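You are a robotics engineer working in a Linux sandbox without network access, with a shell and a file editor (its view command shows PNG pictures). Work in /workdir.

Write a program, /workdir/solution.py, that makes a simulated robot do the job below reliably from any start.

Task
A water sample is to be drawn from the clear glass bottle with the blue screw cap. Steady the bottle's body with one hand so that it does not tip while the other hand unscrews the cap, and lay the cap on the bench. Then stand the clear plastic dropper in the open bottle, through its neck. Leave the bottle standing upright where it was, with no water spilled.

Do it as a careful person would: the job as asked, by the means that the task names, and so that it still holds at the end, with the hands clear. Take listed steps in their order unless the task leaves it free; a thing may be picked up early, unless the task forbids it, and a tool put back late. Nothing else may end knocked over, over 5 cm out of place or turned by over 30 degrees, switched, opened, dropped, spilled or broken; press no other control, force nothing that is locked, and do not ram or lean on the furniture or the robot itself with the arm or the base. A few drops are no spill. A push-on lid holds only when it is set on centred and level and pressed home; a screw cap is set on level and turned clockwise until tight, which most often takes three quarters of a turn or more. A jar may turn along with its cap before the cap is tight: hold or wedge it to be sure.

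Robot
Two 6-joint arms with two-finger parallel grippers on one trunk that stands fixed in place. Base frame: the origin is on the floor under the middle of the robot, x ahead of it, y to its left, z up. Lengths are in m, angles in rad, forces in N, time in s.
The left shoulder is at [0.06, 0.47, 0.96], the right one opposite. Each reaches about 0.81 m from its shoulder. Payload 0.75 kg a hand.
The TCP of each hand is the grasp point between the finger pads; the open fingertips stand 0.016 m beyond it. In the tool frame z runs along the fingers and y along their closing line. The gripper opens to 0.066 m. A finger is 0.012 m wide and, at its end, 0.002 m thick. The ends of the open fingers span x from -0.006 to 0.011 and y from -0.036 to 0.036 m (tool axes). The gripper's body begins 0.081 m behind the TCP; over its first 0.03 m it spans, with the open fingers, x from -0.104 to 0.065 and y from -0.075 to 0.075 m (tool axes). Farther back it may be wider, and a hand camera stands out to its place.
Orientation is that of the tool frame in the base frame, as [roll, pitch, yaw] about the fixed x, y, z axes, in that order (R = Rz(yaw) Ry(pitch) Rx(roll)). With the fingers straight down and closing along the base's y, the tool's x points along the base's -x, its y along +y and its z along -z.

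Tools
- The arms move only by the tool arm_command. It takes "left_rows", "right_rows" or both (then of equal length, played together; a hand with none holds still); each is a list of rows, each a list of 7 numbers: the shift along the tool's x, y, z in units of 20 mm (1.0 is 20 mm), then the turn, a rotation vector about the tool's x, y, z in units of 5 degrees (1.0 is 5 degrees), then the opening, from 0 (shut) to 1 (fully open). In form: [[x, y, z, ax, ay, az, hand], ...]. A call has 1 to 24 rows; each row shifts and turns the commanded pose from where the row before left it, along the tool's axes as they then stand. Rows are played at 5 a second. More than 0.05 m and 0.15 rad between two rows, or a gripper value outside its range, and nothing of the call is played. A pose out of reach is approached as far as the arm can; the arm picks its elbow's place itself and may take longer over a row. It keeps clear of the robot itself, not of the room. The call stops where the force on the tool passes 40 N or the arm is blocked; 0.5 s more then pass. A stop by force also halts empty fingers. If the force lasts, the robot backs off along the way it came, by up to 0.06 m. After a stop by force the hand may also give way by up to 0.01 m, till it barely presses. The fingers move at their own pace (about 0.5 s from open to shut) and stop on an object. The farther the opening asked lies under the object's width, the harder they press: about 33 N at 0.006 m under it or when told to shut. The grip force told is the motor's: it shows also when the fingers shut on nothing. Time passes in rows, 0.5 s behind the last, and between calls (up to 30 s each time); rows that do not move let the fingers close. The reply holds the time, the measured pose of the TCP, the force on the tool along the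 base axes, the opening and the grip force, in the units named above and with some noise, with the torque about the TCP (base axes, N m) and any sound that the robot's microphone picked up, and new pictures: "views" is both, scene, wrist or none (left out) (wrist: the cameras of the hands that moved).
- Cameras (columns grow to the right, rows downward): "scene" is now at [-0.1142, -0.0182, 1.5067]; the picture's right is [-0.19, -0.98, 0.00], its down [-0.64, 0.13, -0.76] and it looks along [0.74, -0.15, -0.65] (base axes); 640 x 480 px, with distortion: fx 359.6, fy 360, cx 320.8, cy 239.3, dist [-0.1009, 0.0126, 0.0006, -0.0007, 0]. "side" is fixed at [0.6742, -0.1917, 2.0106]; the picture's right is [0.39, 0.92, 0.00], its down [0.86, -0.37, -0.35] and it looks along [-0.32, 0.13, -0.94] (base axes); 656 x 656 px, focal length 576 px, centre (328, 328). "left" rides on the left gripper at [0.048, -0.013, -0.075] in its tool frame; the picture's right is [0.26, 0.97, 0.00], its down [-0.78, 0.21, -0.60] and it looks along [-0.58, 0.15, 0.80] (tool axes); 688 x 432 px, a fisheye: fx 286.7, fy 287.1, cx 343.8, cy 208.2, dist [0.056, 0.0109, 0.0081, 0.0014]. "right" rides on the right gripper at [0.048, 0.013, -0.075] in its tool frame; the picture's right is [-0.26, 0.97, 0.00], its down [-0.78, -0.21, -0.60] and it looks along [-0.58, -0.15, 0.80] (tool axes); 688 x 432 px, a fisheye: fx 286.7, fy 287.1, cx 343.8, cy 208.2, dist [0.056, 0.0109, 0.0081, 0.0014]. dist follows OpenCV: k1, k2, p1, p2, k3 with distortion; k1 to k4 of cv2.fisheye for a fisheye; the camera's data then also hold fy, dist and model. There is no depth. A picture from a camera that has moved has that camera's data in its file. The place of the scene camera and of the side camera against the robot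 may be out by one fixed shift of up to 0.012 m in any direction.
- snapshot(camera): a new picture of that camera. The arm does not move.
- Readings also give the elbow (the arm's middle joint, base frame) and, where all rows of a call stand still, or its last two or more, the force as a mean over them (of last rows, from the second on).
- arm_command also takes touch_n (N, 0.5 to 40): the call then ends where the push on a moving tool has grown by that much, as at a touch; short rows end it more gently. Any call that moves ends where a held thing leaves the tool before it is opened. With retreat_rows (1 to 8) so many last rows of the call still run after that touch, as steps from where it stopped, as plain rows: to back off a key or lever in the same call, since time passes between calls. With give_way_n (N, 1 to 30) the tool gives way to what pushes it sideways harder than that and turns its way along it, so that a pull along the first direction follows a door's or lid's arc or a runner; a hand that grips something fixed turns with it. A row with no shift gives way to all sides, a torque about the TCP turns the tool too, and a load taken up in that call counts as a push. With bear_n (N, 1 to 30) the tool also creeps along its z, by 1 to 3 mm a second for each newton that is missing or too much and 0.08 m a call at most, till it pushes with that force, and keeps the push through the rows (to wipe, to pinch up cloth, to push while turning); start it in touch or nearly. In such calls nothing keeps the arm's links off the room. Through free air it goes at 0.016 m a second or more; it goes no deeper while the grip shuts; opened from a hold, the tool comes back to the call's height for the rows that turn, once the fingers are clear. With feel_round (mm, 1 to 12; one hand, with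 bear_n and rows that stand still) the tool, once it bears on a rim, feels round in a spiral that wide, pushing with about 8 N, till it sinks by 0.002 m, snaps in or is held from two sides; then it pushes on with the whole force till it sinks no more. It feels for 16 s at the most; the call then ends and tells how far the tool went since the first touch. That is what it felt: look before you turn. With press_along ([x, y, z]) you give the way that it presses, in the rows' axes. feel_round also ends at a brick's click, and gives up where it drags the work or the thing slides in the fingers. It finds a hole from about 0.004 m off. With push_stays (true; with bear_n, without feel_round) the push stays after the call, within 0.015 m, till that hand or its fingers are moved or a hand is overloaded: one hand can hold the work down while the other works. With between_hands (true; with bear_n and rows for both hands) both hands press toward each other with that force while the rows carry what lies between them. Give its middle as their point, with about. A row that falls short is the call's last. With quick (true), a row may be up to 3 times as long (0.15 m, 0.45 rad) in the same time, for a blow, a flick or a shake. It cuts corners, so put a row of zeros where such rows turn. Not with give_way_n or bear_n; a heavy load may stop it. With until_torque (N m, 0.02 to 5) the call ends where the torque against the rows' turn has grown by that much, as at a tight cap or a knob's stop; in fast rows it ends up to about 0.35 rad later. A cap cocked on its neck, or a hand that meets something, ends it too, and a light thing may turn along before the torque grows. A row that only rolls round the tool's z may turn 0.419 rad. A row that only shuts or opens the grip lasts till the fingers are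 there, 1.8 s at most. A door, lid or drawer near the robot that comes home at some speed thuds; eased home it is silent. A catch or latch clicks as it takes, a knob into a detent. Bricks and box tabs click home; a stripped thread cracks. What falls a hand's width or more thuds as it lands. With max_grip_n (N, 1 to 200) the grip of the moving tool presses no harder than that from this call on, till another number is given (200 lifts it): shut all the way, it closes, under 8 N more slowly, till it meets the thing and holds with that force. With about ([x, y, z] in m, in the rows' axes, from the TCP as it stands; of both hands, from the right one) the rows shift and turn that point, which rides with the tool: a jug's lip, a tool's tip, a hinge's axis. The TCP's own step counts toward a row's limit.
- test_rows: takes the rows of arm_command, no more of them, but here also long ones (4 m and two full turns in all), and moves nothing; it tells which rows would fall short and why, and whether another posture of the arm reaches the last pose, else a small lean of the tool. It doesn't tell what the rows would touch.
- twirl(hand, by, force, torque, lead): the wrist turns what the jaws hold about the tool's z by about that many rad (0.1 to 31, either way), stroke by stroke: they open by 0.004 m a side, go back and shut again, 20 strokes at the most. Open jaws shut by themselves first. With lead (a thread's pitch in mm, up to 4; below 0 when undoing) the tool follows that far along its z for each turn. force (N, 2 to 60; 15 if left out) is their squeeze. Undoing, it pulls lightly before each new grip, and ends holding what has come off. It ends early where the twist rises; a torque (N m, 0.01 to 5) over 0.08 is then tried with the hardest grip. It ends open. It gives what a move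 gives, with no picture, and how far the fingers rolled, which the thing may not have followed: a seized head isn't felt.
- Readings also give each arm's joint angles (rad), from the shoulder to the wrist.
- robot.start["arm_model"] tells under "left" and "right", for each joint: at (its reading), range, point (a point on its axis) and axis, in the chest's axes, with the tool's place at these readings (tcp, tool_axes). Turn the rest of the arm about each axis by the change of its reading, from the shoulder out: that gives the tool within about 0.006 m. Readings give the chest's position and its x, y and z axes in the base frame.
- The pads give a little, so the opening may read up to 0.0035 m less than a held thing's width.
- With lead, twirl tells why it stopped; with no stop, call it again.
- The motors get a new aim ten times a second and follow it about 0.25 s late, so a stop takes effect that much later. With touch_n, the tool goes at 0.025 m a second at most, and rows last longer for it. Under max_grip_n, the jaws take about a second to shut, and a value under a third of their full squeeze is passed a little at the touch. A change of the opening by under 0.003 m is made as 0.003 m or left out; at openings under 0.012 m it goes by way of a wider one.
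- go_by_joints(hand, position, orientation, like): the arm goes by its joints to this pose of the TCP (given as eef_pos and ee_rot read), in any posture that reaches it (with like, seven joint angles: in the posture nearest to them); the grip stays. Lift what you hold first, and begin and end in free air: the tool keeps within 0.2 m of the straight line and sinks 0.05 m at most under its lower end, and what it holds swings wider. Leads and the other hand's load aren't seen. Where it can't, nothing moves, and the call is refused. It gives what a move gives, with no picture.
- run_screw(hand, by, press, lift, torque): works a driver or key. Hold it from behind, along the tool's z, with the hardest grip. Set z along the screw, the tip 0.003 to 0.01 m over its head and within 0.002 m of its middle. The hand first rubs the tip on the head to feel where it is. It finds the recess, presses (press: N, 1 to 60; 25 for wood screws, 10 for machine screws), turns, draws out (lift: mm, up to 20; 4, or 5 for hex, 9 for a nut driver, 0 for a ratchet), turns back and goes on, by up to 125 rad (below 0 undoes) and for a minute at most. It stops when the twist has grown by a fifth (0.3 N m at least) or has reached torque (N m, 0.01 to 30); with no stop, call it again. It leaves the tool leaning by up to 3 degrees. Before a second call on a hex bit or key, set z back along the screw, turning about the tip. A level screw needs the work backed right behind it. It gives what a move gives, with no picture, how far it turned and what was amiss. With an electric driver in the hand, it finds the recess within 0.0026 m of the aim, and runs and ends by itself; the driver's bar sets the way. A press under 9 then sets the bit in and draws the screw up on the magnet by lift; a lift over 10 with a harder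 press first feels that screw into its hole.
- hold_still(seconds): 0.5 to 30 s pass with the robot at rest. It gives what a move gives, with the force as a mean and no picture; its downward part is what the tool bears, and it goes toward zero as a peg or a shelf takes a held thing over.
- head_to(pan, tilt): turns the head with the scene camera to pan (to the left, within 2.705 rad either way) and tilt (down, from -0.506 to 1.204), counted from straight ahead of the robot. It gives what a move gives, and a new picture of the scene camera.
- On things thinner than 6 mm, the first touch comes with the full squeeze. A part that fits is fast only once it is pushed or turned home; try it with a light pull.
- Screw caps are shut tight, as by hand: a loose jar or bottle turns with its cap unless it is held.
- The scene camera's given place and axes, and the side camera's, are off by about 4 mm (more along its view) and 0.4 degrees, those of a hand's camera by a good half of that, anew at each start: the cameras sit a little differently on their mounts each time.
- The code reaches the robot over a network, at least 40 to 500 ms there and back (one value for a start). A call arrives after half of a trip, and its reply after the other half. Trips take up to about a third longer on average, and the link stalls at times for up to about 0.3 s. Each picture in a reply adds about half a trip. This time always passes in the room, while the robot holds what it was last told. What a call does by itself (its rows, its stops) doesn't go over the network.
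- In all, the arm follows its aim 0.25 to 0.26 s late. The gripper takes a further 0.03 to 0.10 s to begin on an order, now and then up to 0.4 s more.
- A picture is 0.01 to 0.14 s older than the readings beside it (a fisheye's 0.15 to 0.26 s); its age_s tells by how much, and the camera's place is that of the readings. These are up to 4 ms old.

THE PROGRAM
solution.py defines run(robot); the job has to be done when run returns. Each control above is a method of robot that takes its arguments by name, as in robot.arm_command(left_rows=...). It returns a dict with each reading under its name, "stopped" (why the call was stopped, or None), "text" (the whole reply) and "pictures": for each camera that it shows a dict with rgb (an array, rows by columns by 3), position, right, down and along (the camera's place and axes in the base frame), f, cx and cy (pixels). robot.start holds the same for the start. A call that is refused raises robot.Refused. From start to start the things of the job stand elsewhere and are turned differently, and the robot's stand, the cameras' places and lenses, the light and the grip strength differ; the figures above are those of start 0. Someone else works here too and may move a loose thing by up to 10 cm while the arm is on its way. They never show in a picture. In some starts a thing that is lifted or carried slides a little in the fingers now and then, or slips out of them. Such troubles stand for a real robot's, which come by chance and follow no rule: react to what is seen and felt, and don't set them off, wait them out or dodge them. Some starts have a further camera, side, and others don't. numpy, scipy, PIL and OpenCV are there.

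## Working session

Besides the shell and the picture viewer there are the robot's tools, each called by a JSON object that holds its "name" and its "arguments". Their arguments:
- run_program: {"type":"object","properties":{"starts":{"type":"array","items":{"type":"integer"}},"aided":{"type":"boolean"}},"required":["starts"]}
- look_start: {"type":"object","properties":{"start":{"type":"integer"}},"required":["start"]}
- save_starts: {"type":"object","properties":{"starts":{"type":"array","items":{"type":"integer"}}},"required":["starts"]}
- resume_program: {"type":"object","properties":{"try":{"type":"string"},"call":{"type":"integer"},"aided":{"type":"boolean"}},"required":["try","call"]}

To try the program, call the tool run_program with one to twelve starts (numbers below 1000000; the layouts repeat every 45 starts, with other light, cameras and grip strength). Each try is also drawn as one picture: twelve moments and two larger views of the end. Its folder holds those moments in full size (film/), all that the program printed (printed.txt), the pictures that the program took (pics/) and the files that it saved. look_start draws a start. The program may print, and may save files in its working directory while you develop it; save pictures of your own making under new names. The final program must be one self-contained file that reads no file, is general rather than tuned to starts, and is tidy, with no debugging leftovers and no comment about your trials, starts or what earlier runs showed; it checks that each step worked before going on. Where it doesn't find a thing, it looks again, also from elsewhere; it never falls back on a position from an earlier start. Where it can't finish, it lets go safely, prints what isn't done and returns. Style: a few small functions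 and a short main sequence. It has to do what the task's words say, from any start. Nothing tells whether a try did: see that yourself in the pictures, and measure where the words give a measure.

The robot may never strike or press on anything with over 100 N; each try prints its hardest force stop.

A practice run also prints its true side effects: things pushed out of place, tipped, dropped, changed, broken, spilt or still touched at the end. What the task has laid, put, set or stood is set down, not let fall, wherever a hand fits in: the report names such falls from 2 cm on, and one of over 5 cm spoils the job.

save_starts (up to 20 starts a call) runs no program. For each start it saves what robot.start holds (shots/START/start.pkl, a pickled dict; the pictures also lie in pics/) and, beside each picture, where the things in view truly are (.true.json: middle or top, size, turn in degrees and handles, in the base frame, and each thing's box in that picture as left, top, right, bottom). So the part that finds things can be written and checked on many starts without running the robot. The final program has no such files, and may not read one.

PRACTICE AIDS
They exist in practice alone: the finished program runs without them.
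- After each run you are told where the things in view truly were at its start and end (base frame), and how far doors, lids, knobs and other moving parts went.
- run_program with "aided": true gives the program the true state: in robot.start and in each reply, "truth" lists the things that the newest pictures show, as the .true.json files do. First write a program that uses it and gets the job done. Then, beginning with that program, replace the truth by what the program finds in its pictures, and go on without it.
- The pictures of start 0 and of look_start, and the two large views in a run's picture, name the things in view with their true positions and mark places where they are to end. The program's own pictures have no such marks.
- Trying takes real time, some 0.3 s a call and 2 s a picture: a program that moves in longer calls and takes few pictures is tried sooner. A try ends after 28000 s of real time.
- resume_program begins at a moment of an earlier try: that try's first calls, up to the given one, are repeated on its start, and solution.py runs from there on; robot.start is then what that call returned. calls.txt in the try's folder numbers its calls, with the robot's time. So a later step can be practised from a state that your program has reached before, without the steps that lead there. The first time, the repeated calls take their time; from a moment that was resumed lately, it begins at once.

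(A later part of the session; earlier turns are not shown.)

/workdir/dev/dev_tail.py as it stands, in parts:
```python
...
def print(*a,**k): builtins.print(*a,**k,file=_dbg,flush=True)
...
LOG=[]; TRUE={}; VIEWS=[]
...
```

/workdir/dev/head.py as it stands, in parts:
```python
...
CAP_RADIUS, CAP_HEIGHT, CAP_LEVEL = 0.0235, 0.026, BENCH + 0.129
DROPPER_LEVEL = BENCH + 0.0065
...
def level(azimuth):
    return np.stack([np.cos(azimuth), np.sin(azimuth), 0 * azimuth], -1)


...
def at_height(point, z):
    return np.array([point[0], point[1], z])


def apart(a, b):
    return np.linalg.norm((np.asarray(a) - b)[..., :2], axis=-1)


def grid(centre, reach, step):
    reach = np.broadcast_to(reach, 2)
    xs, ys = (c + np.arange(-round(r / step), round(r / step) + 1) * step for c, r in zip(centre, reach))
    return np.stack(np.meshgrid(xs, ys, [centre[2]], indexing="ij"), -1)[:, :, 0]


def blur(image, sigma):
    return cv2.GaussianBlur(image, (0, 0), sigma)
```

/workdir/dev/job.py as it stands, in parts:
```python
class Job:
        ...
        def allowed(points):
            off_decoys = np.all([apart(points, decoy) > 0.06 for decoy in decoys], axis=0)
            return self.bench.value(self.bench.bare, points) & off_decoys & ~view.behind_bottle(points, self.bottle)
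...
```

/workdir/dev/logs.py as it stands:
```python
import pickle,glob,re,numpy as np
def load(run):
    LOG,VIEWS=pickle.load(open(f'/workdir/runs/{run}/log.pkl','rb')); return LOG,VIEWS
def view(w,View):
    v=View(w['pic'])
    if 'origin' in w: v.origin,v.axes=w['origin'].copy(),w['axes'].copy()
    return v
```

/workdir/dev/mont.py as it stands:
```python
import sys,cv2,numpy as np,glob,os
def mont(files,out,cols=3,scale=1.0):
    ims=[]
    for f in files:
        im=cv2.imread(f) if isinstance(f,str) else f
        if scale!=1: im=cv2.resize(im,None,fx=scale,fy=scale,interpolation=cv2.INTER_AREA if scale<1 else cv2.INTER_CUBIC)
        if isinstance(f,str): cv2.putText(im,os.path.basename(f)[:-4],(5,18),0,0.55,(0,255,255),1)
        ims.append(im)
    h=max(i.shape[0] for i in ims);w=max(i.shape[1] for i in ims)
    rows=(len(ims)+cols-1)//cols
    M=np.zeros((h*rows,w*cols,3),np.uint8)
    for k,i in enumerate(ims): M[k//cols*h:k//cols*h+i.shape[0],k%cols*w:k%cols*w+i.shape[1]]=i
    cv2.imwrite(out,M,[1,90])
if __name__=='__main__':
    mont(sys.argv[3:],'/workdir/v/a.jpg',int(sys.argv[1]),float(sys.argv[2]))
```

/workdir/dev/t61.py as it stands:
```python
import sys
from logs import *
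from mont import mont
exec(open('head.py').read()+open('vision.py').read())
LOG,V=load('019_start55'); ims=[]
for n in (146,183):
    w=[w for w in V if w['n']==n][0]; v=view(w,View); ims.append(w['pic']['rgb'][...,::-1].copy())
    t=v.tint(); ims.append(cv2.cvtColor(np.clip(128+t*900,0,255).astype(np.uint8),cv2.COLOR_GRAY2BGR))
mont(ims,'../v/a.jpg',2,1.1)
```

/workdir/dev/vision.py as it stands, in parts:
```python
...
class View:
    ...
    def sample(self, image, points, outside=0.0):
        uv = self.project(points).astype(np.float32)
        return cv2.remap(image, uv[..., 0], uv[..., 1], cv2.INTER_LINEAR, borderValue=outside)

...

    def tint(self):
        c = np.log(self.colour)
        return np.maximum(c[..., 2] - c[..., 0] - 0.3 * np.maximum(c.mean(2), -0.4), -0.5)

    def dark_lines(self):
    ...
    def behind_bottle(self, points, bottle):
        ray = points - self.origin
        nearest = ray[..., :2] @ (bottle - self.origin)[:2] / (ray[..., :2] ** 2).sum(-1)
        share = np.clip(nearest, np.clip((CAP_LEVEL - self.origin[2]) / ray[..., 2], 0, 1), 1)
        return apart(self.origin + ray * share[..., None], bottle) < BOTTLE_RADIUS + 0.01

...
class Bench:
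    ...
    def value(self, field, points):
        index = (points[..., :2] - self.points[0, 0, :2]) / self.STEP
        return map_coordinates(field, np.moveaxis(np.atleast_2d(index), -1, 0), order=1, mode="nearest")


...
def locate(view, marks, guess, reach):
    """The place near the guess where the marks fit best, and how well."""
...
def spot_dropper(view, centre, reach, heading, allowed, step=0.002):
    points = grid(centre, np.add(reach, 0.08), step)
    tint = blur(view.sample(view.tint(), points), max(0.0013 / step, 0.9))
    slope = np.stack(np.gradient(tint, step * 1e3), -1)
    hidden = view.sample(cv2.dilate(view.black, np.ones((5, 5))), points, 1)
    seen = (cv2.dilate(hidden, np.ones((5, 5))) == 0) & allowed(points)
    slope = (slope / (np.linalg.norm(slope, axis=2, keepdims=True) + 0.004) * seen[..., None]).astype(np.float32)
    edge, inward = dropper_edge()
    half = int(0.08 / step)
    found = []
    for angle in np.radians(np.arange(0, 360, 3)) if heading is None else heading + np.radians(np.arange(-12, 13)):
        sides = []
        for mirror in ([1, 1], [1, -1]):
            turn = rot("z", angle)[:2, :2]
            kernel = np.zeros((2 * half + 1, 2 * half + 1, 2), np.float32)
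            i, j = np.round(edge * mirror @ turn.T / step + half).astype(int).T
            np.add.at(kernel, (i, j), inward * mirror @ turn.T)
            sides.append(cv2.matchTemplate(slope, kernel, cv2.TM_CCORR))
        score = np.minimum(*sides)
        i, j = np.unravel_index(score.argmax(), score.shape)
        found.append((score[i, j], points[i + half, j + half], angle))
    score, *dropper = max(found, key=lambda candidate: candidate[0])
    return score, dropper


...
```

```bash
cd /workdir; grep -n "dropper\|Trouble\|Not done" runs/019_start55/dbg.txt | head -80; ls runs/019_start55 runs/019_start55/pics | head -80
```

```text
2:   dropper score 0.54
3:[2]   dropper (array([ 0.45 , -0.232,  0.916]), 222) dropper [0.447, -0.224, 0.917] yaw -136.0 tilt 0;
72:Trouble: the bottle slid in the fingers.
88:[106]      ~~ dropper [0.447, -0.224, 0.917] -> [0.499, -0.224, 0.917] -140.0 0
122:Trouble: what the left hand held has slipped out.
130:FAULT head blind to dropper
131:FAULT head blind to dropper
132:FAULT head blind to dropper
133:FAULT head blind to dropper
134:FAULT head blind to dropper
135:FAULT head blind to dropper
136:FAULT head blind to dropper
137:FAULT head blind to dropper
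140:   dropper score 0.40
141:[143]   dropper (array([ 0.524, -0.188,  0.916]), 219) dropper [0.499, -0.224, 0.917] yaw -140.0 tilt 0;
147:   dropper score 0.50
148:[146]   dropper (array([ 0.502, -0.212,  0.916]), 219) dropper [0.499, -0.224, 0.917] yaw -140.0 tilt 0;
152:   dropper score 0.41
153:[150]   dropper (array([ 0.5  , -0.21 ,  0.916]), 221) dropper [0.499, -0.224, 0.917] yaw -140.0 tilt 0;
158:[162]      ~~ dropper [0.499, -0.223, 0.918] -> [0.498, -0.224, 0.948] -140.0 1
162:[163]      ~~ dropper [0.498, -0.224, 0.948] -> [0.398, -0.16, 0.963] 128.0 4
164:[164]      ~~ dropper [0.398, -0.16, 0.963] -> [0.419, -0.181, 0.925] 127.0 4
173:   dropper score 0.59
174:[181]   dropper (array([ 0.426, -0.19 ,  0.916]), 129) dropper [0.419, -0.181, 0.917] yaw 128.0 tilt 0;
177:   dropper score 0.24
178:[183]   dropper None dropper [0.419, -0.181, 0.917] yaw 128.0 tilt 0;
179:   dropper score 0.24
180:[183]   dropper None dropper [0.419, -0.181, 0.917] yaw 128.0 tilt 0;
181:Trouble: the dropper is not where it was seen.
187:   dropper score 0.28
188:[188]   dropper None dropper [0.419, -0.181, 0.917] yaw 128.0 tilt 0;
189:   dropper score 0.25
190:[189]   dropper None dropper [0.419, -0.181, 0.917] yaw 128.0 tilt 0;
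191:   dropper score 0.27
192:[190]   dropper None dropper [0.419, -0.181, 0.917] yaw 128.0 tilt 0;
193:   dropper score 0.27
194:[191]   dropper None dropper [0.419, -0.181, 0.917] yaw 128.0 tilt 0;
198:   dropper score 0.19
199:[193]   dropper None dropper [0.419, -0.181, 0.917] yaw 128.0 tilt 0;
200:   dropper score 0.06
201:[193]   dropper None dropper [0.419, -0.181, 0.917] yaw 128.0 tilt 0;
202:Trouble: the dropper is not where it was seen.
208:   dropper score 0.59
209:[198]   dropper (array([ 0.426, -0.19 ,  0.916]), 129) dropper [0.419, -0.181, 0.917] yaw 128.0 tilt 0;
212:   dropper score 0.30
213:[200]   dropper None dropper [0.419, -0.181, 0.917] yaw 128.0 tilt 0;
214:   dropper score 0.25
215:[200]   dropper None dropper [0.419, -0.181, 0.917] yaw 128.0 tilt 0;
216:Trouble: the dropper is not where it was seen.
222:   dropper score 0.30
223:[205]   dropper None dropper [0.419, -0.181, 0.917] yaw 128.0 tilt 0;
224:   dropper score 0.30
225:[206]   dropper None dropper [0.419, -0.181, 0.917] yaw 128.0 tilt 0;
226:   dropper score 0.26
227:[207]   dropper None dropper [0.419, -0.181, 0.917] yaw 128.0 tilt 0;
228:   dropper score 0.29
229:[208]   dropper None dropper [0.419, -0.181, 0.917] yaw 128.0 tilt 0;
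233:   dropper score 0.29
234:[210]   dropper None dropper [0.419, -0.181, 0.917] yaw 128.0 tilt 0;
235:   dropper score 0.13
236:[210]   dropper None dropper [0.419, -0.181, 0.917] yaw 128.0 tilt 0;
237:Trouble: the dropper is not where it was seen.
243:   dropper score 0.59
244:[215]   dropper (array([ 0.426, -0.19 ,  0.916]), 129) dropper [0.419, -0.181, 0.917] yaw 128.0 tilt 0;
247:   dropper score 0.30
248:[217]   dropper None dropper [0.419, -0.181, 0.917] yaw 128.0 tilt 0;
249:   dropper score 0.22
250:[217]   dropper None dropper [0.419, -0.181, 0.917] yaw 128.0 tilt 0;
251:Trouble: the dropper is not where it was seen.
257:   dropper score 0.32
258:[222]   dropper None dropper [0.419, -0.181, 0.917] yaw 128.0 tilt 0;
259:   dropper score 0.27
260:[223]   dropper None dropper [0.419, -0.181, 0.917] yaw 128.0 tilt 0;
261:   dropper score 0.30
262:[224]   dropper None dropper [0.419, -0.181, 0.917] yaw 128.0 tilt 0;
263:   dropper score 0.28
264:[225]   dropper None dropper [0.419, -0.181, 0.917] yaw 128.0 tilt 0;
268:   dropper score 0.29
269:[227]   dropper None dropper [0.419, -0.181, 0.917] yaw 128.0 tilt 0;
270:   dropper score 0.06
runs/019_start55:
calls.txt
dbg.txt
film
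film.png
log.pkl
pics
printed.txt
solution.py

runs/019_start55/pics:
000_left.json
000_left.png
000_right.json
000_right.png
000_scene.json
000_scene.png
000_side.json
000_side.png
001_scene.json
001_scene.png
002_scene.json
002_scene.png
005_left.json
005_left.png
007_left.json
007_left.png
011_left.json
011_left.png
052_right.json
052_right.png
057_right.json
057_right.png
136_scene.json
136_scene.png
137_scene.json
137_scene.png
138_scene.json
138_scene.png
139_scene.json
139_scene.png
141_left.json
141_left.png
145_left.json
145_left.png
148_left.json
148_left.png
151_left.json
151_left.png
166_scene.json
166_scene.png
167_scene.json
167_scene.png
168_scene.json
168_scene.png
169_scene.json
169_scene.png
170_scene.json
170_scene.png
171_scene.json
171_scene.png
173_right.json
173_right.png
176_right.json
176_right.png
181_right.json
181_right.png
215_scene.json
215_scene.png
217_right.json
217_right.png
221_scene.json
221_scene.png
222_scene.json
222_scene.png
223_scene.json
223_scene.png
224_scene.json
224_scene.png
225_scene.json
```

```bash
cd /workdir/dev; python3 t61.py; python3 - <<'E'
import pickle,numpy as np
np.set_printoptions(precision=2,suppress=True,linewidth=200)
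o=pickle.load(open('t62_0.pkl','rb'))+pickle.load(open('t62_1.pkl','rb'))
for run,n,s,clip,res in o:
    if res[0,0]<0.55 or clip>0.1: print(run,n,'S' if s else 'n','%.2f'%clip,res[:,0],res[:,1],np.round(res[:,2]),np.round(res[:,3]),np.round(res[:,4]))
E
```

```text
015_start0 208 n 0.00 [0.47 0.5  0.52 0.51] [0. 0. 0. 0.] [-0. -2. -2. -2.] [-20. -19. -19. -19.] [1. 2. 2. 2.]
015_start21 129 n 0.00 [0.3  0.34 0.39 0.52] [0. 0. 0. 0.] [-18.   7.   4.  10.] [19. 19. 22. 22.] [-4. -8. -9. -9.]
016_start25 103 n 0.07 [0.41 0.43 0.44 0.45] [0. 0. 0. 0.] [-8. -6. -6. -6.] [-0.  1. -1. -1.] [-1.  1. -1. -1.]
016_start25 140 n 0.31 [0.72 0.76 0.78 0.8 ] [0. 0. 0. 0.] [ 8.  6. -6. -2.] [2. 1. 1. 2.] [0. 0. 2. 1.]
017_start39 151 n 0.00 [0.44 0.48 0.51 0.56] [0. 0. 0. 0.] [ -4.  -7.  12. -23.] [-1. -3. -4. 32.] [-1.  0.  2. -9.]
018_start26 197 n 0.00 [0.48 0.52 0.53 0.51] [0. 0. 0. 0.] [-4. -4. -9. -9.] [1. 1. 1. 1.] [1. 1. 1. 1.]
018_start46 178 n 0.01 [0.42 0.43 0.39 0.33] [0. 0. 0. 0.] [-6. -6. -8. -7.] [0. 0. 0. 2.] [1. 1. 2. 3.]
018_start49 113 S 0.22 [0.74 0.78 0.81 0.86] [0.1  0.26 0.42 0.62] [-16. -16. -14. -14.] [-14. -14. -14. -14.] [-1. -1. -1. -1.]
018_start49 117 n 0.43 [0.76 0.78 0.77 0.69] [0. 0. 0. 0.] [-24. -26. -26. -24.] [-16. -16. -16. -16.] [ 0. -1. -1. -1.]
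018_start49 146 S 0.22 [0.74 0.8  0.85 0.86] [0.24 0.32 0.55 0.81] [-1.  5.  3.  3.] [-16. -16. -16. -16.] [1. 1. 1. 2.]
018_start49 151 n 0.23 [0.75 0.8  0.8  0.66] [0. 0. 0. 0.] [ 4.  9.  7. 11.] [-18. -18. -17. -17.] [0. 0. 0. 0.]
019_start55 143 S 0.00 [0.39 0.44 0.29 0.36] [0.3  0.3  0.31 0.5 ] [-16.  -0.   5.   7.] [-13. -13. -12. -16.] [0. 1. 0. 4.]
019_start55 146 S 0.01 [0.55 0.65 0.66 0.61] [0.27 0.26 0.26 0.23] [-12.  -2.  -2.  32.] [-8. -9. -9. -9.] [ 0.  0.  1. -1.]
019_start55 150 n 0.01 [0.4  0.38 0.27 0.35] [0. 0. 0. 0.] [ -9.  -9. -23. -22.] [-11. -11. -12. -13.] [ 0.  0. 10. 11.]
019_start55 183 S 0.08 [0.24 0.36 0.57 0.67] [0.2  0.23 0.28 0.79] [-27.  35.   7.   1.] [11.  3.  2.  2.] [-2.  2.  2.  0.]
019_start61 180 n 0.01 [0.44 0.47 0.5  0.52] [0. 0. 0. 0.] [-10. -10. -10. -12.] [-3. -3. -5. -5.] [ 1.  2. -2. -1.]
015_start10 242 S 0.24 [0.67 0.66 0.5  0.61] [0.23 0.3  0.45 0.63] [ 0.  3. 31. -4.] [-8. -8. -7. -4.] [ 1.  1.  1. -4.]
015_start17 227 n 0.00 [0.42 0.46 0.51 0.58] [0. 0. 0. 0.] [ 12. -14. -14. -12.] [3. 5. 5. 7.] [ 3. -2. -2. -3.]
015_start5 134 n 0.01 [0.38 0.41 0.42 0.45] [0. 0. 0. 0.] [1. 1. 3. 3.] [-21. -21. -21. -21.] [ 0.  0. -1. -1.]
016_start22 106 n 0.21 [0.75 0.77 0.68 0.72] [0. 0. 0. 0.] [19. 21. 23. 16.] [-6. -6. -7. -9.] [1. 1. 2. 4.]
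016_start26 163 n 0.00 [0.47 0.5  0.51 0.46] [0. 0. 0. 0.] [-2. -4. -4. -4.] [-1. -1. -1. -1.] [1. 1. 1. 1.]
016_start30 130 n 0.01 [0.47 0.47 0.44 0.39] [0. 0. 0. 0.] [ -7.  -7. -27. -29.] [ -5.  -5.  -6. -18.] [  0.   0.   0. -10.]
017_start32 153 n 0.00 [0.4  0.41 0.39 0.32] [0. 0. 0. 0.] [-10. -10.  -6.  -6.] [-2. -2. -2. -2.] [-1.  0.  1.  1.]
017_start34 148 n 0.02 [0.25 0.27 0.29 0.32] [0. 0. 0. 0.] [-4. -6. -6. -6.] [2. 1. 1. 1.] [1. 2. 2. 2.]
017_start38 147 n 0.01 [0.49 0.49 0.39 0.27] [0. 0. 0. 0.] [-3. -3. -5. -6.] [ 8.  8. 10. 24.] [-1.  0.  2. 12.]
017_start38 166 n 0.00 [0.5  0.51 0.39 0.2 ] [0. 0. 0. 0.] [-9. -9. -9. -9.] [ 8.  8.  8. -6.] [  1.   1.   1. -12.]
017_start40 149 n 0.00 [0.42 0.45 0.47 0.49] [0. 0. 0. 0.] [6. 6. 6. 4.] [-8. -8. -8. -7.] [0. 0. 0. 1.]
017_start42 123 S 0.11 [0.75 0.81 0.85 0.9 ] [0.11 0.16 0.41 0.68] [2. 2. 2. 2.] [-6. -6. -6. -6.] [0. 0. 0. 0.]
017_start42 127 n 0.00 [0.42 0.46 0.48 0.51] [0. 0. 0. 0.] [-2. -2. -2. -2.] [-1. -1. -1. -1.] [-1.  0.  0.  0.]
018_start25 109 n 0.12 [0.42 0.45 0.46 0.47] [0. 0. 0. 0.] [-10.  -8.  -8.  -8.] [ 0. -0. -0.  2.] [-1. -1. -1.  3.]
018_start25 143 n 0.09 [0.47 0.69 0.76 0.79] [0. 0. 0. 0.] [ 6.  6. -2.  0.] [ 1.  1. -0.  0.] [0. 0. 1. 1.]
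018_start50 146 n 0.00 [0.4  0.44 0.46 0.47] [0. 0. 0. 0.] [4. 3. 3. 5.] [-18. -20. -20. -21.] [3. 1. 1. 0.]
019_start62 202 n 0.13 [0.72 0.77 0.8  0.83] [0. 0. 0. 0.] [-2. -0. -0. -0.] [-4. -4. -4. -4.] [0. 0. 0. 0.]
```

View /workdir/v/a.jpg

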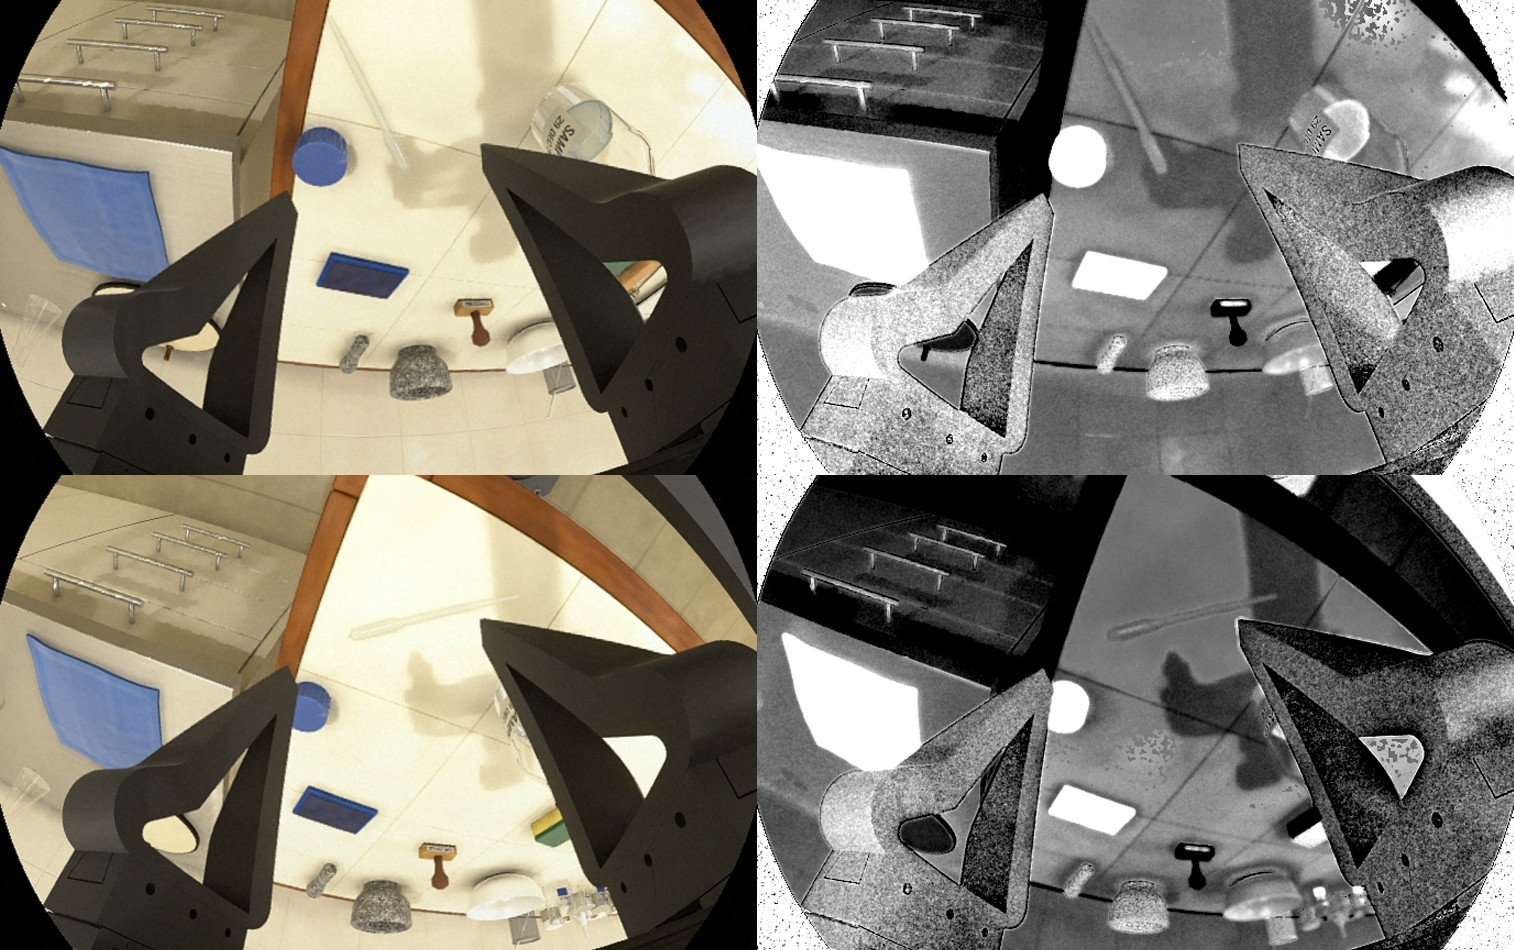

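```bash
cd /workdir/dev; cat > t63.py <<'E'
import sys,glob,re,time,pickle
from logs import *
exec(open('head.py').read()+open('vision.py').read())
np.set_printoptions(precision=2,suppress=True,linewidth=200,sign=' ')
part=int(sys.argv[1]); out=[]
def slope(v,c,ok):
    P=grid(c,0.14,0.002); cc=np.log(v.sample(blur(v.colour,1),P,1e-3))
    use=ok(P)&(cc.mean(2)>-0.4)&(np.ptp(cc,axis=2)<0.3)
    x,y=cc.mean(2)[use],(cc[...,2]-cc[...,0])[use]
    return np.cov(x,y)[0,1]/(x.var()+1e-4)
for path in sorted(glob.glob('/workdir/runs/01[5-9]_*'))[part::2]:
    run=path.split('/')[-1]; LOG,V=load(run); txt=open(path+'/dbg.txt').read()
    ns=sorted(set(int(m) for m in re.findall(r'\[(\d+)\]   dropper ',txt)))
    b0=[w for w in V if w['cam']=='scene'][0]; sv=View(b0['pic']); B=at_height(locate(sv,capped_marks,np.array([0.5,0,CAP_LEVEL]),[0.26,0.38])[0],CAP_LEVEL); bench=Bench(sv,B)
    cnt=0
    for w in V:
        if w['n'] not in ns or 'origin' not in w: continue
        d=w['known']['dropper']; c=at_height(d['centre'],DROPPER_LEVEL); h=np.radians(d['yaw'])
        if apart(w['pose'][0],c)>0.13 or cnt>=4: continue
        cnt+=1; v=view(w,View); bot=at_height(w['known']['lab bottle']['centre'],CAP_LEVEL); survey=w['pose'][0][2]>1.05
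        ok=lambda p:bench.value(bench.bare,p)&~v.behind_bottle(p,bot)
        res=[]; sl=slope(v,c,ok)
        for k in (0.3,sl+0.15,sl+0.3,sl+0.5):
            cc=np.log(v.colour); t=np.maximum(cc[...,2]-cc[...,0]-k*np.maximum(cc.mean(2),-0.4),-0.5); v.tint=lambda t=t:t
            s,(p,a)=spot_dropper(v,c,0.03,h,ok)
            seg=lambda P:np.abs((P-p)@level(a+np.pi/2))>0.015
            nul=spot_dropper(v,c,0.12,None,lambda P:ok(P)&(seg(P)|(apart(P,p)>0.095)))[0] if survey else 0
            res.append((s,nul,*((p-c)@np.array([level(h),level(h+np.pi/2)]).T*1e3),np.degrees((a-h+np.pi)%(2*np.pi)-np.pi)))
        res=np.array(res); clip=(w['pic']['rgb'].max(2)>250).mean()
        print(run[4:].ljust(8),run[:3],w['n'],'S' if survey else 'n','slope %.2f'%sl,res[:,0],res[:,1],np.round(res[:,2]),np.round(res[:,3]),flush=True); out.append((run,w['n'],survey,sl,res))
pickle.dump(out,open('t63_%d.pkl'%part,'wb'))
E
export OMP_NUM_THREADS=1; (python3 t63.py 0 > t63_0.txt 2>&1 &  python3 t63.py 1 > t63_1.txt 2>&1; wait); python3 - <<'E'
import pickle,numpy as np
np.set_printoptions(precision=2,suppress=True,linewidth=200)
o=pickle.load(open('t63_0.pkl','rb'))+pickle.load(open('t63_1.pkl','rb'))
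S=np.array([r for _,_,s,_,r in o if s]); N=np.array([r for _,_,s,_,r in o if not s])
print('S true',np.percentile(S[:,:,0],[0,5,50],axis=0)); print('S null',np.percentile(S[:,:,1],[50,95,100],axis=0)); print('near',np.percentile(N[:,:,0],[0,5,25,50],axis=0))
print('slopes',np.percentile([x[3] for x in o],[0,5,50,95,100]))
for run,n,s,sl,res in o:
    if np.abs(res[:,2:4]-res[0,2:4]).max()>7 or res[:,0].min()<0.4 or (s and res[:,0].min()<0.55): print(run,n,'S' if s else 'n','%.2f'%sl,res[:,0],res[:,1],np.round(res[:,2]),np.round(res[:,3]),np.round(res[:,4]))
E
```

```text
S true [[0.24 0.36 0.28 0.31]
 [0.62 0.62 0.63 0.62]
 [0.71 0.71 0.74 0.76]]
S null [[0.16 0.17 0.18 0.21]
 [0.34 0.34 0.39 0.37]
 [0.39 0.41 0.46 0.46]]
near [[0.25 0.25 0.26 0.27]
 [0.4  0.4  0.41 0.42]
 [0.58 0.65 0.66 0.63]
 [0.7  0.71 0.74 0.75]]
slopes [-0.07  0.06  0.17  0.3   0.74]
015_start21 129 n 0.23 [0.3  0.31 0.33 0.35] [0. 0. 0. 0.] [-18. -18.   9.   7.] [19. 19. 18. 19.] [-4. -4. -7. -8.]
019_start55 143 S 0.74 [0.39 0.36 0.28 0.31] [0.3  0.31 0.31 0.31] [-16.   5.   6.   3.] [-13. -12. -15. -15.] [0. 0. 4. 4.]
019_start55 146 S 0.45 [0.55 0.65 0.67 0.66] [0.27 0.26 0.26 0.25] [-12.  -2.  -2.  -2.] [-8. -9. -9. -9.] [0. 0. 0. 0.]
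019_start55 150 n 0.37 [0.4  0.39 0.36 0.27] [0. 0. 0. 0.] [ -9.  -9.  -9. -12.] [-11. -11. -11. -11.] [0. 0. 0. 1.]
019_start55 183 S 0.56 [0.24 0.45 0.53 0.58] [0.2  0.22 0.23 0.33] [-27.  20.   7.   7.] [11.  2.  2.  2.] [-2.  2.  2.  2.]
015_start17 227 n 0.15 [0.42 0.42 0.42 0.47] [0. 0. 0. 0.] [ 12.  12. -14. -14.] [3. 3. 5. 5.] [ 3.  3. -2. -2.]
015_start19 106 S 0.10 [0.57 0.57 0.57 0.58] [0.21 0.23 0.19 0.17] [-4. -2. -6.  8.] [2. 2. 2. 1.] [-2. -2. -2. -2.]
015_start5 134 n 0.15 [0.38 0.38 0.4  0.41] [0. 0. 0. 0.] [1. 1. 1. 1.] [-21. -21. -21. -21.] [0. 0. 0. 0.]
015_start5 160 n 0.29 [0.68 0.68 0.66 0.63] [0. 0. 0. 0.] [ -4.  -6.  -8. -23.] [-14. -14. -14. -15.] [1. 0. 0. 1.]
017_start34 148 n 0.17 [0.25 0.25 0.26 0.27] [0. 0. 0. 0.] [-4. -4. -4. -6.] [2. 2. 2. 1.] [1. 1. 1. 2.]
018_start25 143 n 0.37 [0.47 0.66 0.7  0.74] [0. 0. 0. 0.] [ 6.  6.  6. -2.] [ 1.  1.  1. -0.] [0. 0. 0. 1.]
019_start58 167 n 0.27 [0.58 0.68 0.77 0.84] [0. 0. 0. 0.] [ 3.  3. 10.  7.] [-0. -0.  1.  1.] [2. 1. 1. 0.]
```

```bash
cd /workdir/runs; grep -h "Trouble" 01[5-9]_*/dbg.txt | sort | uniq -c | sort -rn; for f in 01[3-9]_*/dbg.txt; do awk -v f=$f '/PICKED/{p=1} /Trouble: (what|the dropper is not in)/{if(p){print f": "$0; print "    "l1; print "    "l2}} /~~ dropper/{l1=l2; l2=$0}' $f; done; cat 018_start43/printed.txt; tail -30 018_start43/dbg.txt; cat ../dev/logs.py
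```

```text
     23 Trouble: the dropper is not where it was seen.
     22 Trouble: the cap lies out of reach.
     11 Trouble: what the right hand held has slipped out.
     11 Trouble: the dropper is not in the hand.
     11 Trouble: the cap is not in the hand.
      9 Trouble: the bottle slid in the fingers.
      7 Trouble: the bottle is not where it was seen.
      5 Trouble: the cap is not in sight.
      5 Trouble: the bottle is not in the hand.
      4 Trouble: the right arm is blocked.
      4 Trouble: the bottle does not stand where it was.
      3 Trouble: what the left hand held has slipped out.
      3 Trouble: the bottle's body is not in the hand.
      2 Trouble: the bottle is not in sight.
      1 Trouble: the left arm is blocked.
      1 Trouble: the dropper misses the mouth.
      1 Trouble: the cap is not where it was seen.
      1 Trouble: the bottle's neck is not in the hand.
015_start10/dbg.txt: Trouble: the dropper is not in the hand.
    [262]      ~~ dropper [0.499, -0.221, 0.952] -> [0.406, -0.175, 0.964] 131.0 11
    [264]      ~~ dropper [0.406, -0.176, 0.959] -> [0.414, -0.184, 0.922] 131.0 4
015_start10/dbg.txt: Trouble: the dropper is not in the hand.
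    [262]      ~~ dropper [0.499, -0.221, 0.952] -> [0.406, -0.175, 0.964] 131.0 11
    [264]      ~~ dropper [0.406, -0.176, 0.959] -> [0.414, -0.184, 0.922] 131.0 4
015_start11/dbg.txt: Trouble: what the right hand held has slipped out.
    [305]      ~~ dropper [0.614, -0.168, 1.151] -> [0.604, -0.139, 1.154] -173.0 89
    [307]      ~~ dropper [0.604, -0.139, 1.154] -> [0.635, 0.005, 0.954] 116.0 74
015_start23/dbg.txt: Trouble: what the right hand held has slipped out.
    [153]      ~~ dropper [0.398, 0.037, 1.147] -> [0.374, -0.083, 1.291] 25.0 50
    [154]      ~~ dropper [0.374, -0.083, 1.291] -> [0.415, -0.073, 0.917] -29.0 0
016_start25/dbg.txt: Trouble: what the right hand held has slipped out.
    [183]      ~~ dropper [0.409, -0.031, 1.153] -> [0.374, 0.014, 1.021] 78.0 68
    [184]      ~~ dropper [0.374, 0.014, 1.021] -> [0.364, -0.063, 0.917] 64.0 18
016_start26/dbg.txt: Trouble: the dropper is not in the hand.
    [173]      ~~ dropper [0.409, 0.002, 0.948] -> [0.393, 0.013, 0.958] 111.0 2
    [174]      ~~ dropper [0.393, 0.013, 0.958] -> [0.41, -0.023, 0.926] 112.0 2
017_start38/dbg.txt: Trouble: what the right hand held has slipped out.
    [154]      ~~ dropper [0.482, 0.01, 0.918] -> [0.481, 0.008, 0.94] -141.0 2
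    [155]      ~~ dropper [0.481, 0.008, 0.94] -> [0.468, 0.008, 0.915] -146.0 72
017_start41/dbg.txt: Trouble: the dropper is not in the hand.
    [172]      ~~ dropper [0.342, -0.037, 0.917] -> [0.332, -0.028, 0.917] 47.0 18
    [173]      ~~ dropper [0.332, -0.028, 0.917] -> [0.333, -0.028, 0.954] 47.0 18
019_start61/dbg.txt: Trouble: the dropper is not in the hand.
    [195]      ~~ dropper [0.399, 0.051, 0.969] -> [0.399, 0.021, 0.931] 94.0 7
    [217]      ~~ dropper [0.402, 0.023, 0.917] -> [0.471, 0.074, 0.914] 117.0 126
      SEAT1 swing 25 yaw 0.0 score 71
   locate 0.51 [ 0.552 -0.053  1.037]
      SEAT lean 0.35 pivot 4 yaw 0.0 aside 0
[150]      ~~ dropper [0.605, -0.092, 1.158] -> [0.562, -0.067, 1.144] -135.0 88
[151] r mv [ 0.546 -0.061  1.207] err [-1.8  0.1 -1.3] [-0.2 -0.1  0.4] w 0.0118 F [13 10  3] b [ -3 -20  -8   7  -3   3] t 257.0
[154] r mv [ 0.549 -0.061  1.204] err [ 0.9 -0.5 -3.4] [-0.1  0.2 -0.1] w 0.0118 F [11  7  1] b [ -2 -21   1   7  -3   0] t 260.0
OBSERVE
[155] l travel [0.415 0.087 1.139]  w 0.066 F [-9 11 -6] b [  2 -14 -10  -4   0   5] t 264.0
      dq [ -4.  12.  11.   7.   1. -10.]
      TIP [-1.  1. 17.] BULB [  2.   4. 146.] dropper [0.56, -0.068, 1.14] yaw -135.0 tilt 88; lab bottle [0.559, -0.071, 0.978] yaw -86.0 tilt 0;
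   TOUCH False -11.1
      TIP [ -1.   2. -22.] BULB [  2.   5. 107.] dropper [0.56, -0.067, 1.101] yaw -139.0 tilt 88; lab bottle [0.559, -0.071, 0.978] yaw -86.0 tilt 0;
[174] l travel [0.303 0.48  1.159]  w 0.066 F [ 0 -1  4] b [  2 -12  -5   2   2  -3] t 284.4
      dq [-0. -2. -4. -6. -2.  8.]
[175]      ~~ dropper [0.56, -0.067, 1.102] -> [0.561, -0.067, 1.069] -141.0 88
[175] r mv [ 0.546 -0.061  1.135] err [-1.5  0.  -0.1] [-0.1  0.3  0.2] w 0.0118 F [19 12  5] b [ -2 -21   1   7  -3   0] t 286.5
   locate 0.48 [ 0.551 -0.055  1.039]
   PALE 0 0.008
   PALE 3.141592653589793 0.0
   GUARD True
      TIP [ -0.   2. -54.] BULB [ 3.  5. 75.] dropper [0.561, -0.067, 1.069] yaw -141.0 tilt 88; lab bottle [0.559, -0.071, 0.978] yaw -86.0 tilt 0;
[177]      ~~ dropper [0.561, -0.067, 1.069] -> [0.563, -0.067, 0.999] -131.0 88
[178] r mv [ 0.547 -0.06   1.064] err [-0.8  1.   0.2] [0.1 0.1 0.1] w 0.0118 F [-15  -7  -2] b [ -4 -13 -11   0   9   3] t 291.6
[179]      ~~ dropper [0.562, -0.065, 0.998] -> [0.559, -0.074, 0.992] 75.0 96
[179]   r grip 0.040 -> 0.0398
[180] r mv [ 0.534 -0.085  1.114] err [-0.1 -0.6 -2.2] [-0.3  0.5  0.3] w 0.0398 F [ 2  2 -8] b [ -1 -16  -7   7  -4  -5] t 295.7
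[181] r mv [ 0.519 -0.108  1.211] err [-1.3  0.2  2.3] [ 0.3 -0.5  0. ] w 0.0398 F [ 2  2 -8] b [ -3 -10 -13   3   4   1] t 297.9
[183] r travel [ 0.297 -0.461  1.165]  w 0.0398 F [-1  3  4] b [ 11 -11  -1  -8  -3  13] t 306.0
      dq [-14.   1. -12.  11.   8. -11.]
   locate 0.38 [ 0.581 -0.081  1.037]
import pickle,glob,re,numpy as np
def load(run):
    LOG,VIEWS=pickle.load(open(f'/workdir/runs/{run}/log.pkl','rb')); return LOG,VIEWS
def view(w,View):
    v=View(w['pic'])
    if 'origin' in w: v.origin,v.axes=w['origin'].copy(),w['axes'].copy()
    return v
```

```bash
cd /workdir/dev; python3 - <<'E'
import re
def sub(f,a,b):
    s=open(f).read(); assert s.count(a)==1,(f,a,s.count(a)); open(f,'w').write(s.replace(a,b))
sub('vision.py','''    def tint(self):
        c = np.log(self.colour)
        return np.maximum(c[..., 2] - c[..., 0] - 0.3 * np.maximum(c.mean(2), -0.4), -0.5)
''','''    def tint(self, shading=0.3):
        """High where something is both bluer and darker than the bench, as clear things are."""
        c = np.log(self.colour)
        return np.maximum(c[..., 2] - c[..., 0] - shading * np.maximum(c.mean(2), -0.4), -0.5)

    def hue_drift(self, points, use):
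        """How much bluer the bench gets as it gets brighter."""
        c = np.log(self.sample(blur(self.colour, 1), points, 1e-3))
        c = c[use & (c.mean(2) > -0.4) & (np.ptp(c, axis=2) < 0.3)]
        if len(c) < 100:
            return 0.0
        spread = np.cov(c.mean(1), c[:, 2] - c[:, 0])
        return float(np.clip(spread[0, 1] / (spread[0, 0] + 1e-4), 0, 0.55))
''')
sub('vision.py','''    tint = blur(view.sample(view.tint(), points), max(0.0013 / step, 0.9))
    slope = np.stack(np.gradient(tint, step * 1e3), -1)
    hidden = view.sample(cv2.dilate(view.black, np.ones((5, 5))), points, 1)
    seen = (cv2.dilate(hidden, np.ones((5, 5))) == 0) & allowed(points)
''','''    hidden = view.sample(cv2.dilate(view.black, np.ones((5, 5))), points, 1)
    seen = (cv2.dilate(hidden, np.ones((5, 5))) == 0) & allowed(points)
    tint = blur(view.sample(view.tint(0.25 + view.hue_drift(points, seen)), points), 0.9)
    slope = np.stack(np.gradient(tint, step * 1e3), -1)
''')
E
cat > t64.py <<'E'
import sys,glob,re,time,pickle
from logs import *
exec(open('head.py').read()+open('vision.py').read())
np.set_printoptions(precision=2,suppress=True,linewidth=200,sign=' ')
part=int(sys.argv[1]); out=[]
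H=View.hue_drift
for path in sorted(glob.glob('/workdir/runs/01[5-9]_*'))[part::2]:
    run=path.split('/')[-1]; LOG,V=load(run)
    w=[w for w in V if w['cam']=='scene'][0]; v=View(w['pic']); B=at_height(locate(v,capped_marks,np.array([0.5,0,CAP_LEVEL]),[0.26,0.38])[0],CAP_LEVEL); bench=Bench(v,B)
    d=w['known']['dropper']; c=at_height(d['centre'],DROPPER_LEVEL); h=np.radians(d['yaw'])
    ok=lambda p:bench.value(bench.bare,p)&~v.behind_bottle(p,B); res=[]
    for f in (lambda *a:0.05,H):
        View.hue_drift=f; A=np.array([0.45,0,DROPPER_LEVEL]),[0.2,0.36]
        s,(p,a)=spot_dropper(v,*A,None,ok)
        seg=lambda P:np.abs((P-p)@level(a+np.pi/2))>0.015
        nul=spot_dropper(v,*A,None,lambda P:ok(P)&(seg(P)|(apart(P,p)>0.095)))[0]
        res.append((s,nul,apart(p,c)*1e3,np.degrees((a-h+np.pi)%(2*np.pi)-np.pi)))
    res=np.array(res); print(run,res.T.ravel(),flush=True); out.append((run,res))
pickle.dump(out,open('t64_%d.pkl'%part,'wb'))
E
export OMP_NUM_THREADS=1; (python3 t64.py 0 > t64_0.txt 2>&1 &  python3 t64.py 1 > t64_1.txt 2>&1; wait); cat t64_?.txt; python3 - <<'E'
import pickle,numpy as np
np.set_printoptions(precision=2,suppress=True,linewidth=200)
o=pickle.load(open('t64_0.pkl','rb'))+pickle.load(open('t64_1.pkl','rb'))
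S=np.array([r for _,r in o]); print(np.percentile(S[:,:,0],[0,5,50],axis=0),np.percentile(S[:,:,1],[50,95,100],axis=0))
E
```

```text
015_start0 [  0.53   0.54   0.21   0.21  11.18  19.1    2.     2.  ]
015_start11 [ 0.65  0.71  0.38  0.38 12.17 12.17 -1.   -1.  ]
015_start18 [ 0.77  0.84  0.35  0.35  4.12  8.54  1.    1.  ]
015_start2 [ 0.46  0.56  0.38  0.35  7.07  7.07  0.    0.  ]
015_start21 [ 0.5   0.51  0.4   0.34  6.71  9.43 -1.    2.  ]
015_start23 [  0.54   0.57   0.23   0.24  17.12  15.52   3.     3.  ]
016_start11 [ 0.64  0.71  0.38  0.38 12.17 12.17 -1.   -1.  ]
016_start20 [  0.5    0.59   0.29   0.29  23.19  17.49   0.     0.  ]
016_start23 [  0.54   0.56   0.23   0.25  17.12  15.52   3.     3.  ]
016_start25 [ 0.6   0.68  0.21  0.21  9.43 17.46 -1.   -1.  ]
<string>:139: RuntimeWarning: divide by zero encountered in log
016_start27 [ 0.58  0.66  0.21  0.21 12.17 12.17 -1.   -1.  ]
016_start29 [ 0.6   0.69  0.17  0.2   4.24  3.16 -1.   -1.  ]
017_start31 [  0.53   0.59   0.18   0.21  11.18   9.85   3.     0.  ]
017_start33 [ 0.59  0.64  0.21  0.2   8.25  6.32  1.    1.  ]
017_start35 [ 0.54  0.61  0.39  0.39  5.1   5.1   2.    2.  ]
017_start37 [  0.5    0.57   0.43   0.51  14.76 568.21  -1.    86.  ]
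017_start39 [ 0.61  0.71  0.49  0.48  4.47  7.21  0.    0.  ]
017_start41 [  0.57   0.62   0.17   0.21  13.42  14.56   0.     0.  ]
018_start11 [ 0.64  0.71  0.39  0.39 12.17 12.17 -1.   -1.  ]
018_start26 [  0.58   0.64   0.31   0.33  17.03  17.03   2.     2.  ]
018_start43 [  0.55   0.59   0.18   0.18  15.26  12.53   2.     2.  ]
018_start46 [  0.59   0.69   0.22   0.22  18.44  16.49   2.     2.  ]
018_start49 [ 0.67  0.73  0.23  0.23  6.4   6.4   0.    0.  ]
018_start51 [ 0.53  0.58  0.23  0.23  5.    5.    0.    0.  ]
019_start53 [ 0.65  0.68  0.3   0.3   6.4   6.4   1.    1.  ]
019_start55 [   0.52    0.49    0.28    0.27    8.54   10.05   -2.   -179.  ]
019_start57 [ 0.61  0.59  0.26  0.27  5.83  7.07  1.    1.  ]
019_start59 [ 0.69  0.73  0.23  0.23  5.39  6.4  -1.   -1.  ]
019_start61 [ 0.48  0.53  0.24  0.24  5.83  5.1   3.    3.  ]
015_start10 [ 0.51  0.49  0.21  0.22  6.08  8.06 -2.   -2.  ]
015_start17 [  0.53   0.6    0.18   0.25  13.04  13.04   0.     0.  ]
015_start19 [ 0.55  0.64  0.31  0.31  8.54  6.71  1.    1.  ]
015_start20 [  0.5    0.59   0.29   0.29  18.38  17.49   0.     0.  ]
015_start22 [  0.62   0.68   0.23   0.25  13.34  13.34   2.     2.  ]
015_start5 [  0.51   0.55   0.21   0.24  12.    10.2    3.     3.  ]
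016_start2 [ 0.46  0.56  0.38  0.34  9.49  7.07  0.    0.  ]
016_start22 [  0.62   0.68   0.22   0.25  13.34  13.34   2.     2.  ]
<string>:139: RuntimeWarning: divide by zero encountered in log
016_start24 [ 0.61  0.67  0.28  0.28  9.43  8.54  3.    3.  ]
016_start26 [  0.58   0.64   0.31   0.33  18.38  17.03   2.     2.  ]
016_start28 [ 0.54  0.54  0.39  0.44 15.    9.43  1.   -2.  ]
016_start30 [  0.64   0.67   0.19   0.16  10.82  10.82   0.     0.  ]
017_start32 [ 0.52  0.56  0.19  0.19 25.32 23.   -1.   -1.  ]
017_start34 [ 0.53  0.53  0.17  0.16 15.81 13.04 -1.   -1.  ]
017_start36 [  0.57   0.65   0.42   0.42  16.64  16.64   1.     1.  ]
017_start38 [ 0.54  0.58  0.28  0.28  4.47  4.47 -2.   -2.  ]
017_start40 [  0.51   0.52   0.22   0.22  23.02  23.02   2.     2.  ]
017_start42 [ 0.52  0.48  0.22  0.19 14.04 21.93 -1.   -1.  ]
018_start25 [ 0.6   0.68  0.22  0.22 17.46 17.46 -1.   -1.  ]
018_start36 [  0.57   0.65   0.42   0.42  16.64  16.64   1.     1.  ]
018_start44 [  0.43   0.49   0.25   0.25  13.34  15.03   3.     3.  ]
018_start48 [ 0.61  0.5   0.17  0.21  5.    5.    2.    2.  ]
018_start50 [  0.48   0.53   0.2    0.21  12.65  11.66   3.     3.  ]
018_start52 [ 0.69  0.74  0.17  0.22  8.06  8.06  1.    1.  ]
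019_start54 [ 0.5   0.56  0.25  0.25 17.46 16.16 -2.   -2.  ]
019_start56 [ 0.61  0.68  0.37  0.37 14.42 13.42 -1.    2.  ]
019_start58 [ 0.59  0.63  0.24  0.24  6.08  6.08  0.    0.  ]
019_start60 [ 0.63  0.7   0.29  0.29  6.4   5.39 -1.   -1.  ]
019_start62 [ 0.52  0.6   0.22  0.24  5.83  7.07 -3.   -3.  ]
[[0.43 0.48]
 [0.48 0.49]
 [0.56 0.61]] [[0.24 0.25]
 [0.42 0.42]
 [0.49 0.51]]
```

```bash
cd /workdir/dev; python3 - <<'E'
def sub(f,a,b):
    s=open(f).read(); assert s.count(a)==1,(f,a,s.count(a)); open(f,'w').write(s.replace(a,b))
sub('vision.py','c = np.log(self.sample(blur(self.colour, 1), points, 1e-3))','c = self.sample(np.log(blur(self.colour, 1)), points, -9)')
sub('vision.py','''    tint = blur(view.sample(view.tint(0.25 + view.hue_drift(points, seen)), points), 0.9)
    slope = np.stack(np.gradient(tint, step * 1e3), -1)
''','''    tint = view.tint(0.25 + view.hue_drift(points, seen)) if view.fisheye else view.tint()
    slope = np.stack(np.gradient(blur(view.sample(tint, points), 0.9), step * 1e3), -1)
''')
E
cat > t65.py <<'E'
import sys,glob,re,time,pickle
from logs import *
exec(open('head.py').read()+open('vision.py').read())
np.set_printoptions(precision=2,suppress=True,linewidth=200,sign=' ')
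part=int(sys.argv[1]); out=[]
H=View.hue_drift
for path in sorted(glob.glob('/workdir/runs/01[5-9]_*'))[part::2]:
    run=path.split('/')[-1]; LOG,V=load(run); txt=open(path+'/dbg.txt').read()
    ns=sorted(set(int(m) for m in re.findall(r'\[(\d+)\]   dropper ',txt)))
    b0=[w for w in V if w['cam']=='scene'][0]; sv=View(b0['pic']); B=at_height(locate(sv,capped_marks,np.array([0.5,0,CAP_LEVEL]),[0.26,0.38])[0],CAP_LEVEL); bench=Bench(sv,B)
    cnt=0
    for w in V:
        if w['n'] not in ns or 'origin' not in w or w['pose'][0][2]<1.05: continue
        d=w['known']['dropper']; c=at_height(d['centre'],DROPPER_LEVEL); h=np.radians(d['yaw'])
        if apart(w['pose'][0],c)>0.25 or cnt>=4: continue
        cnt+=1; v=view(w,View); bot=at_height(w['known']['lab bottle']['centre'],CAP_LEVEL)
        ok=lambda p:bench.value(bench.bare,p)&~v.behind_bottle(p,bot); res=[]
        for f in (lambda *a:0.05,H):
            View.hue_drift=f
            s,(p,a)=spot_dropper(v,c,0.12,None,ok)
            res.append((s,apart(p,c)*1e3,np.degrees((a-h+np.pi)%(2*np.pi)-np.pi)))
        res=np.array(res); out.append(res)
        if res[:,0].min()<0.55 or res[:,1].max()>25 or abs(res[:,2]).max()>6: print(run,w['n'],res.T.ravel(),flush=True)
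print(len(out),np.percentile(np.array(out)[:,:,0],[5,50],axis=0))
E
export OMP_NUM_THREADS=1; (python3 t65.py 0 > t65_0.txt 2>&1 &  python3 t65.py 1 > t65_1.txt 2>&1; wait); cat t65_?.txt
```

```text
016_start25 130 [  0.4    0.4  144.01 144.01 -79.   -79.  ]
019_start55 143 [ 0.39  0.35 37.74 12.81 -1.    2.  ]
019_start55 146 [ 0.51  0.62  8.25  8.49 -1.   -1.  ]
019_start55 183 [ 0.24  0.49 29.12 19.8  -2.    1.  ]
019_start55 193 [   0.19    0.19   87.32  120.42  142.     67.  ]
56 [[ 0.4   0.47]
 [ 0.7   0.72]]
016_start24 120 [  0.69   0.7   25.61  20.59   0.     0.  ]
016_start26 205 [  0.51   0.53  14.    14.     1.     1.  ]
017_start36 136 [   0.25    0.28   94.02   96.33  175.      4.  ]
017_start36 143 [   0.29    0.32   80.62   80.62 -176.   -176.  ]
017_start36 150 [   0.28    0.3    86.28   86.28 -176.   -176.  ]
017_start36 157 [   0.29    0.32   79.25   79.25  178.    178.  ]
54 [[ 0.29  0.32]
 [ 0.7   0.72]]
```

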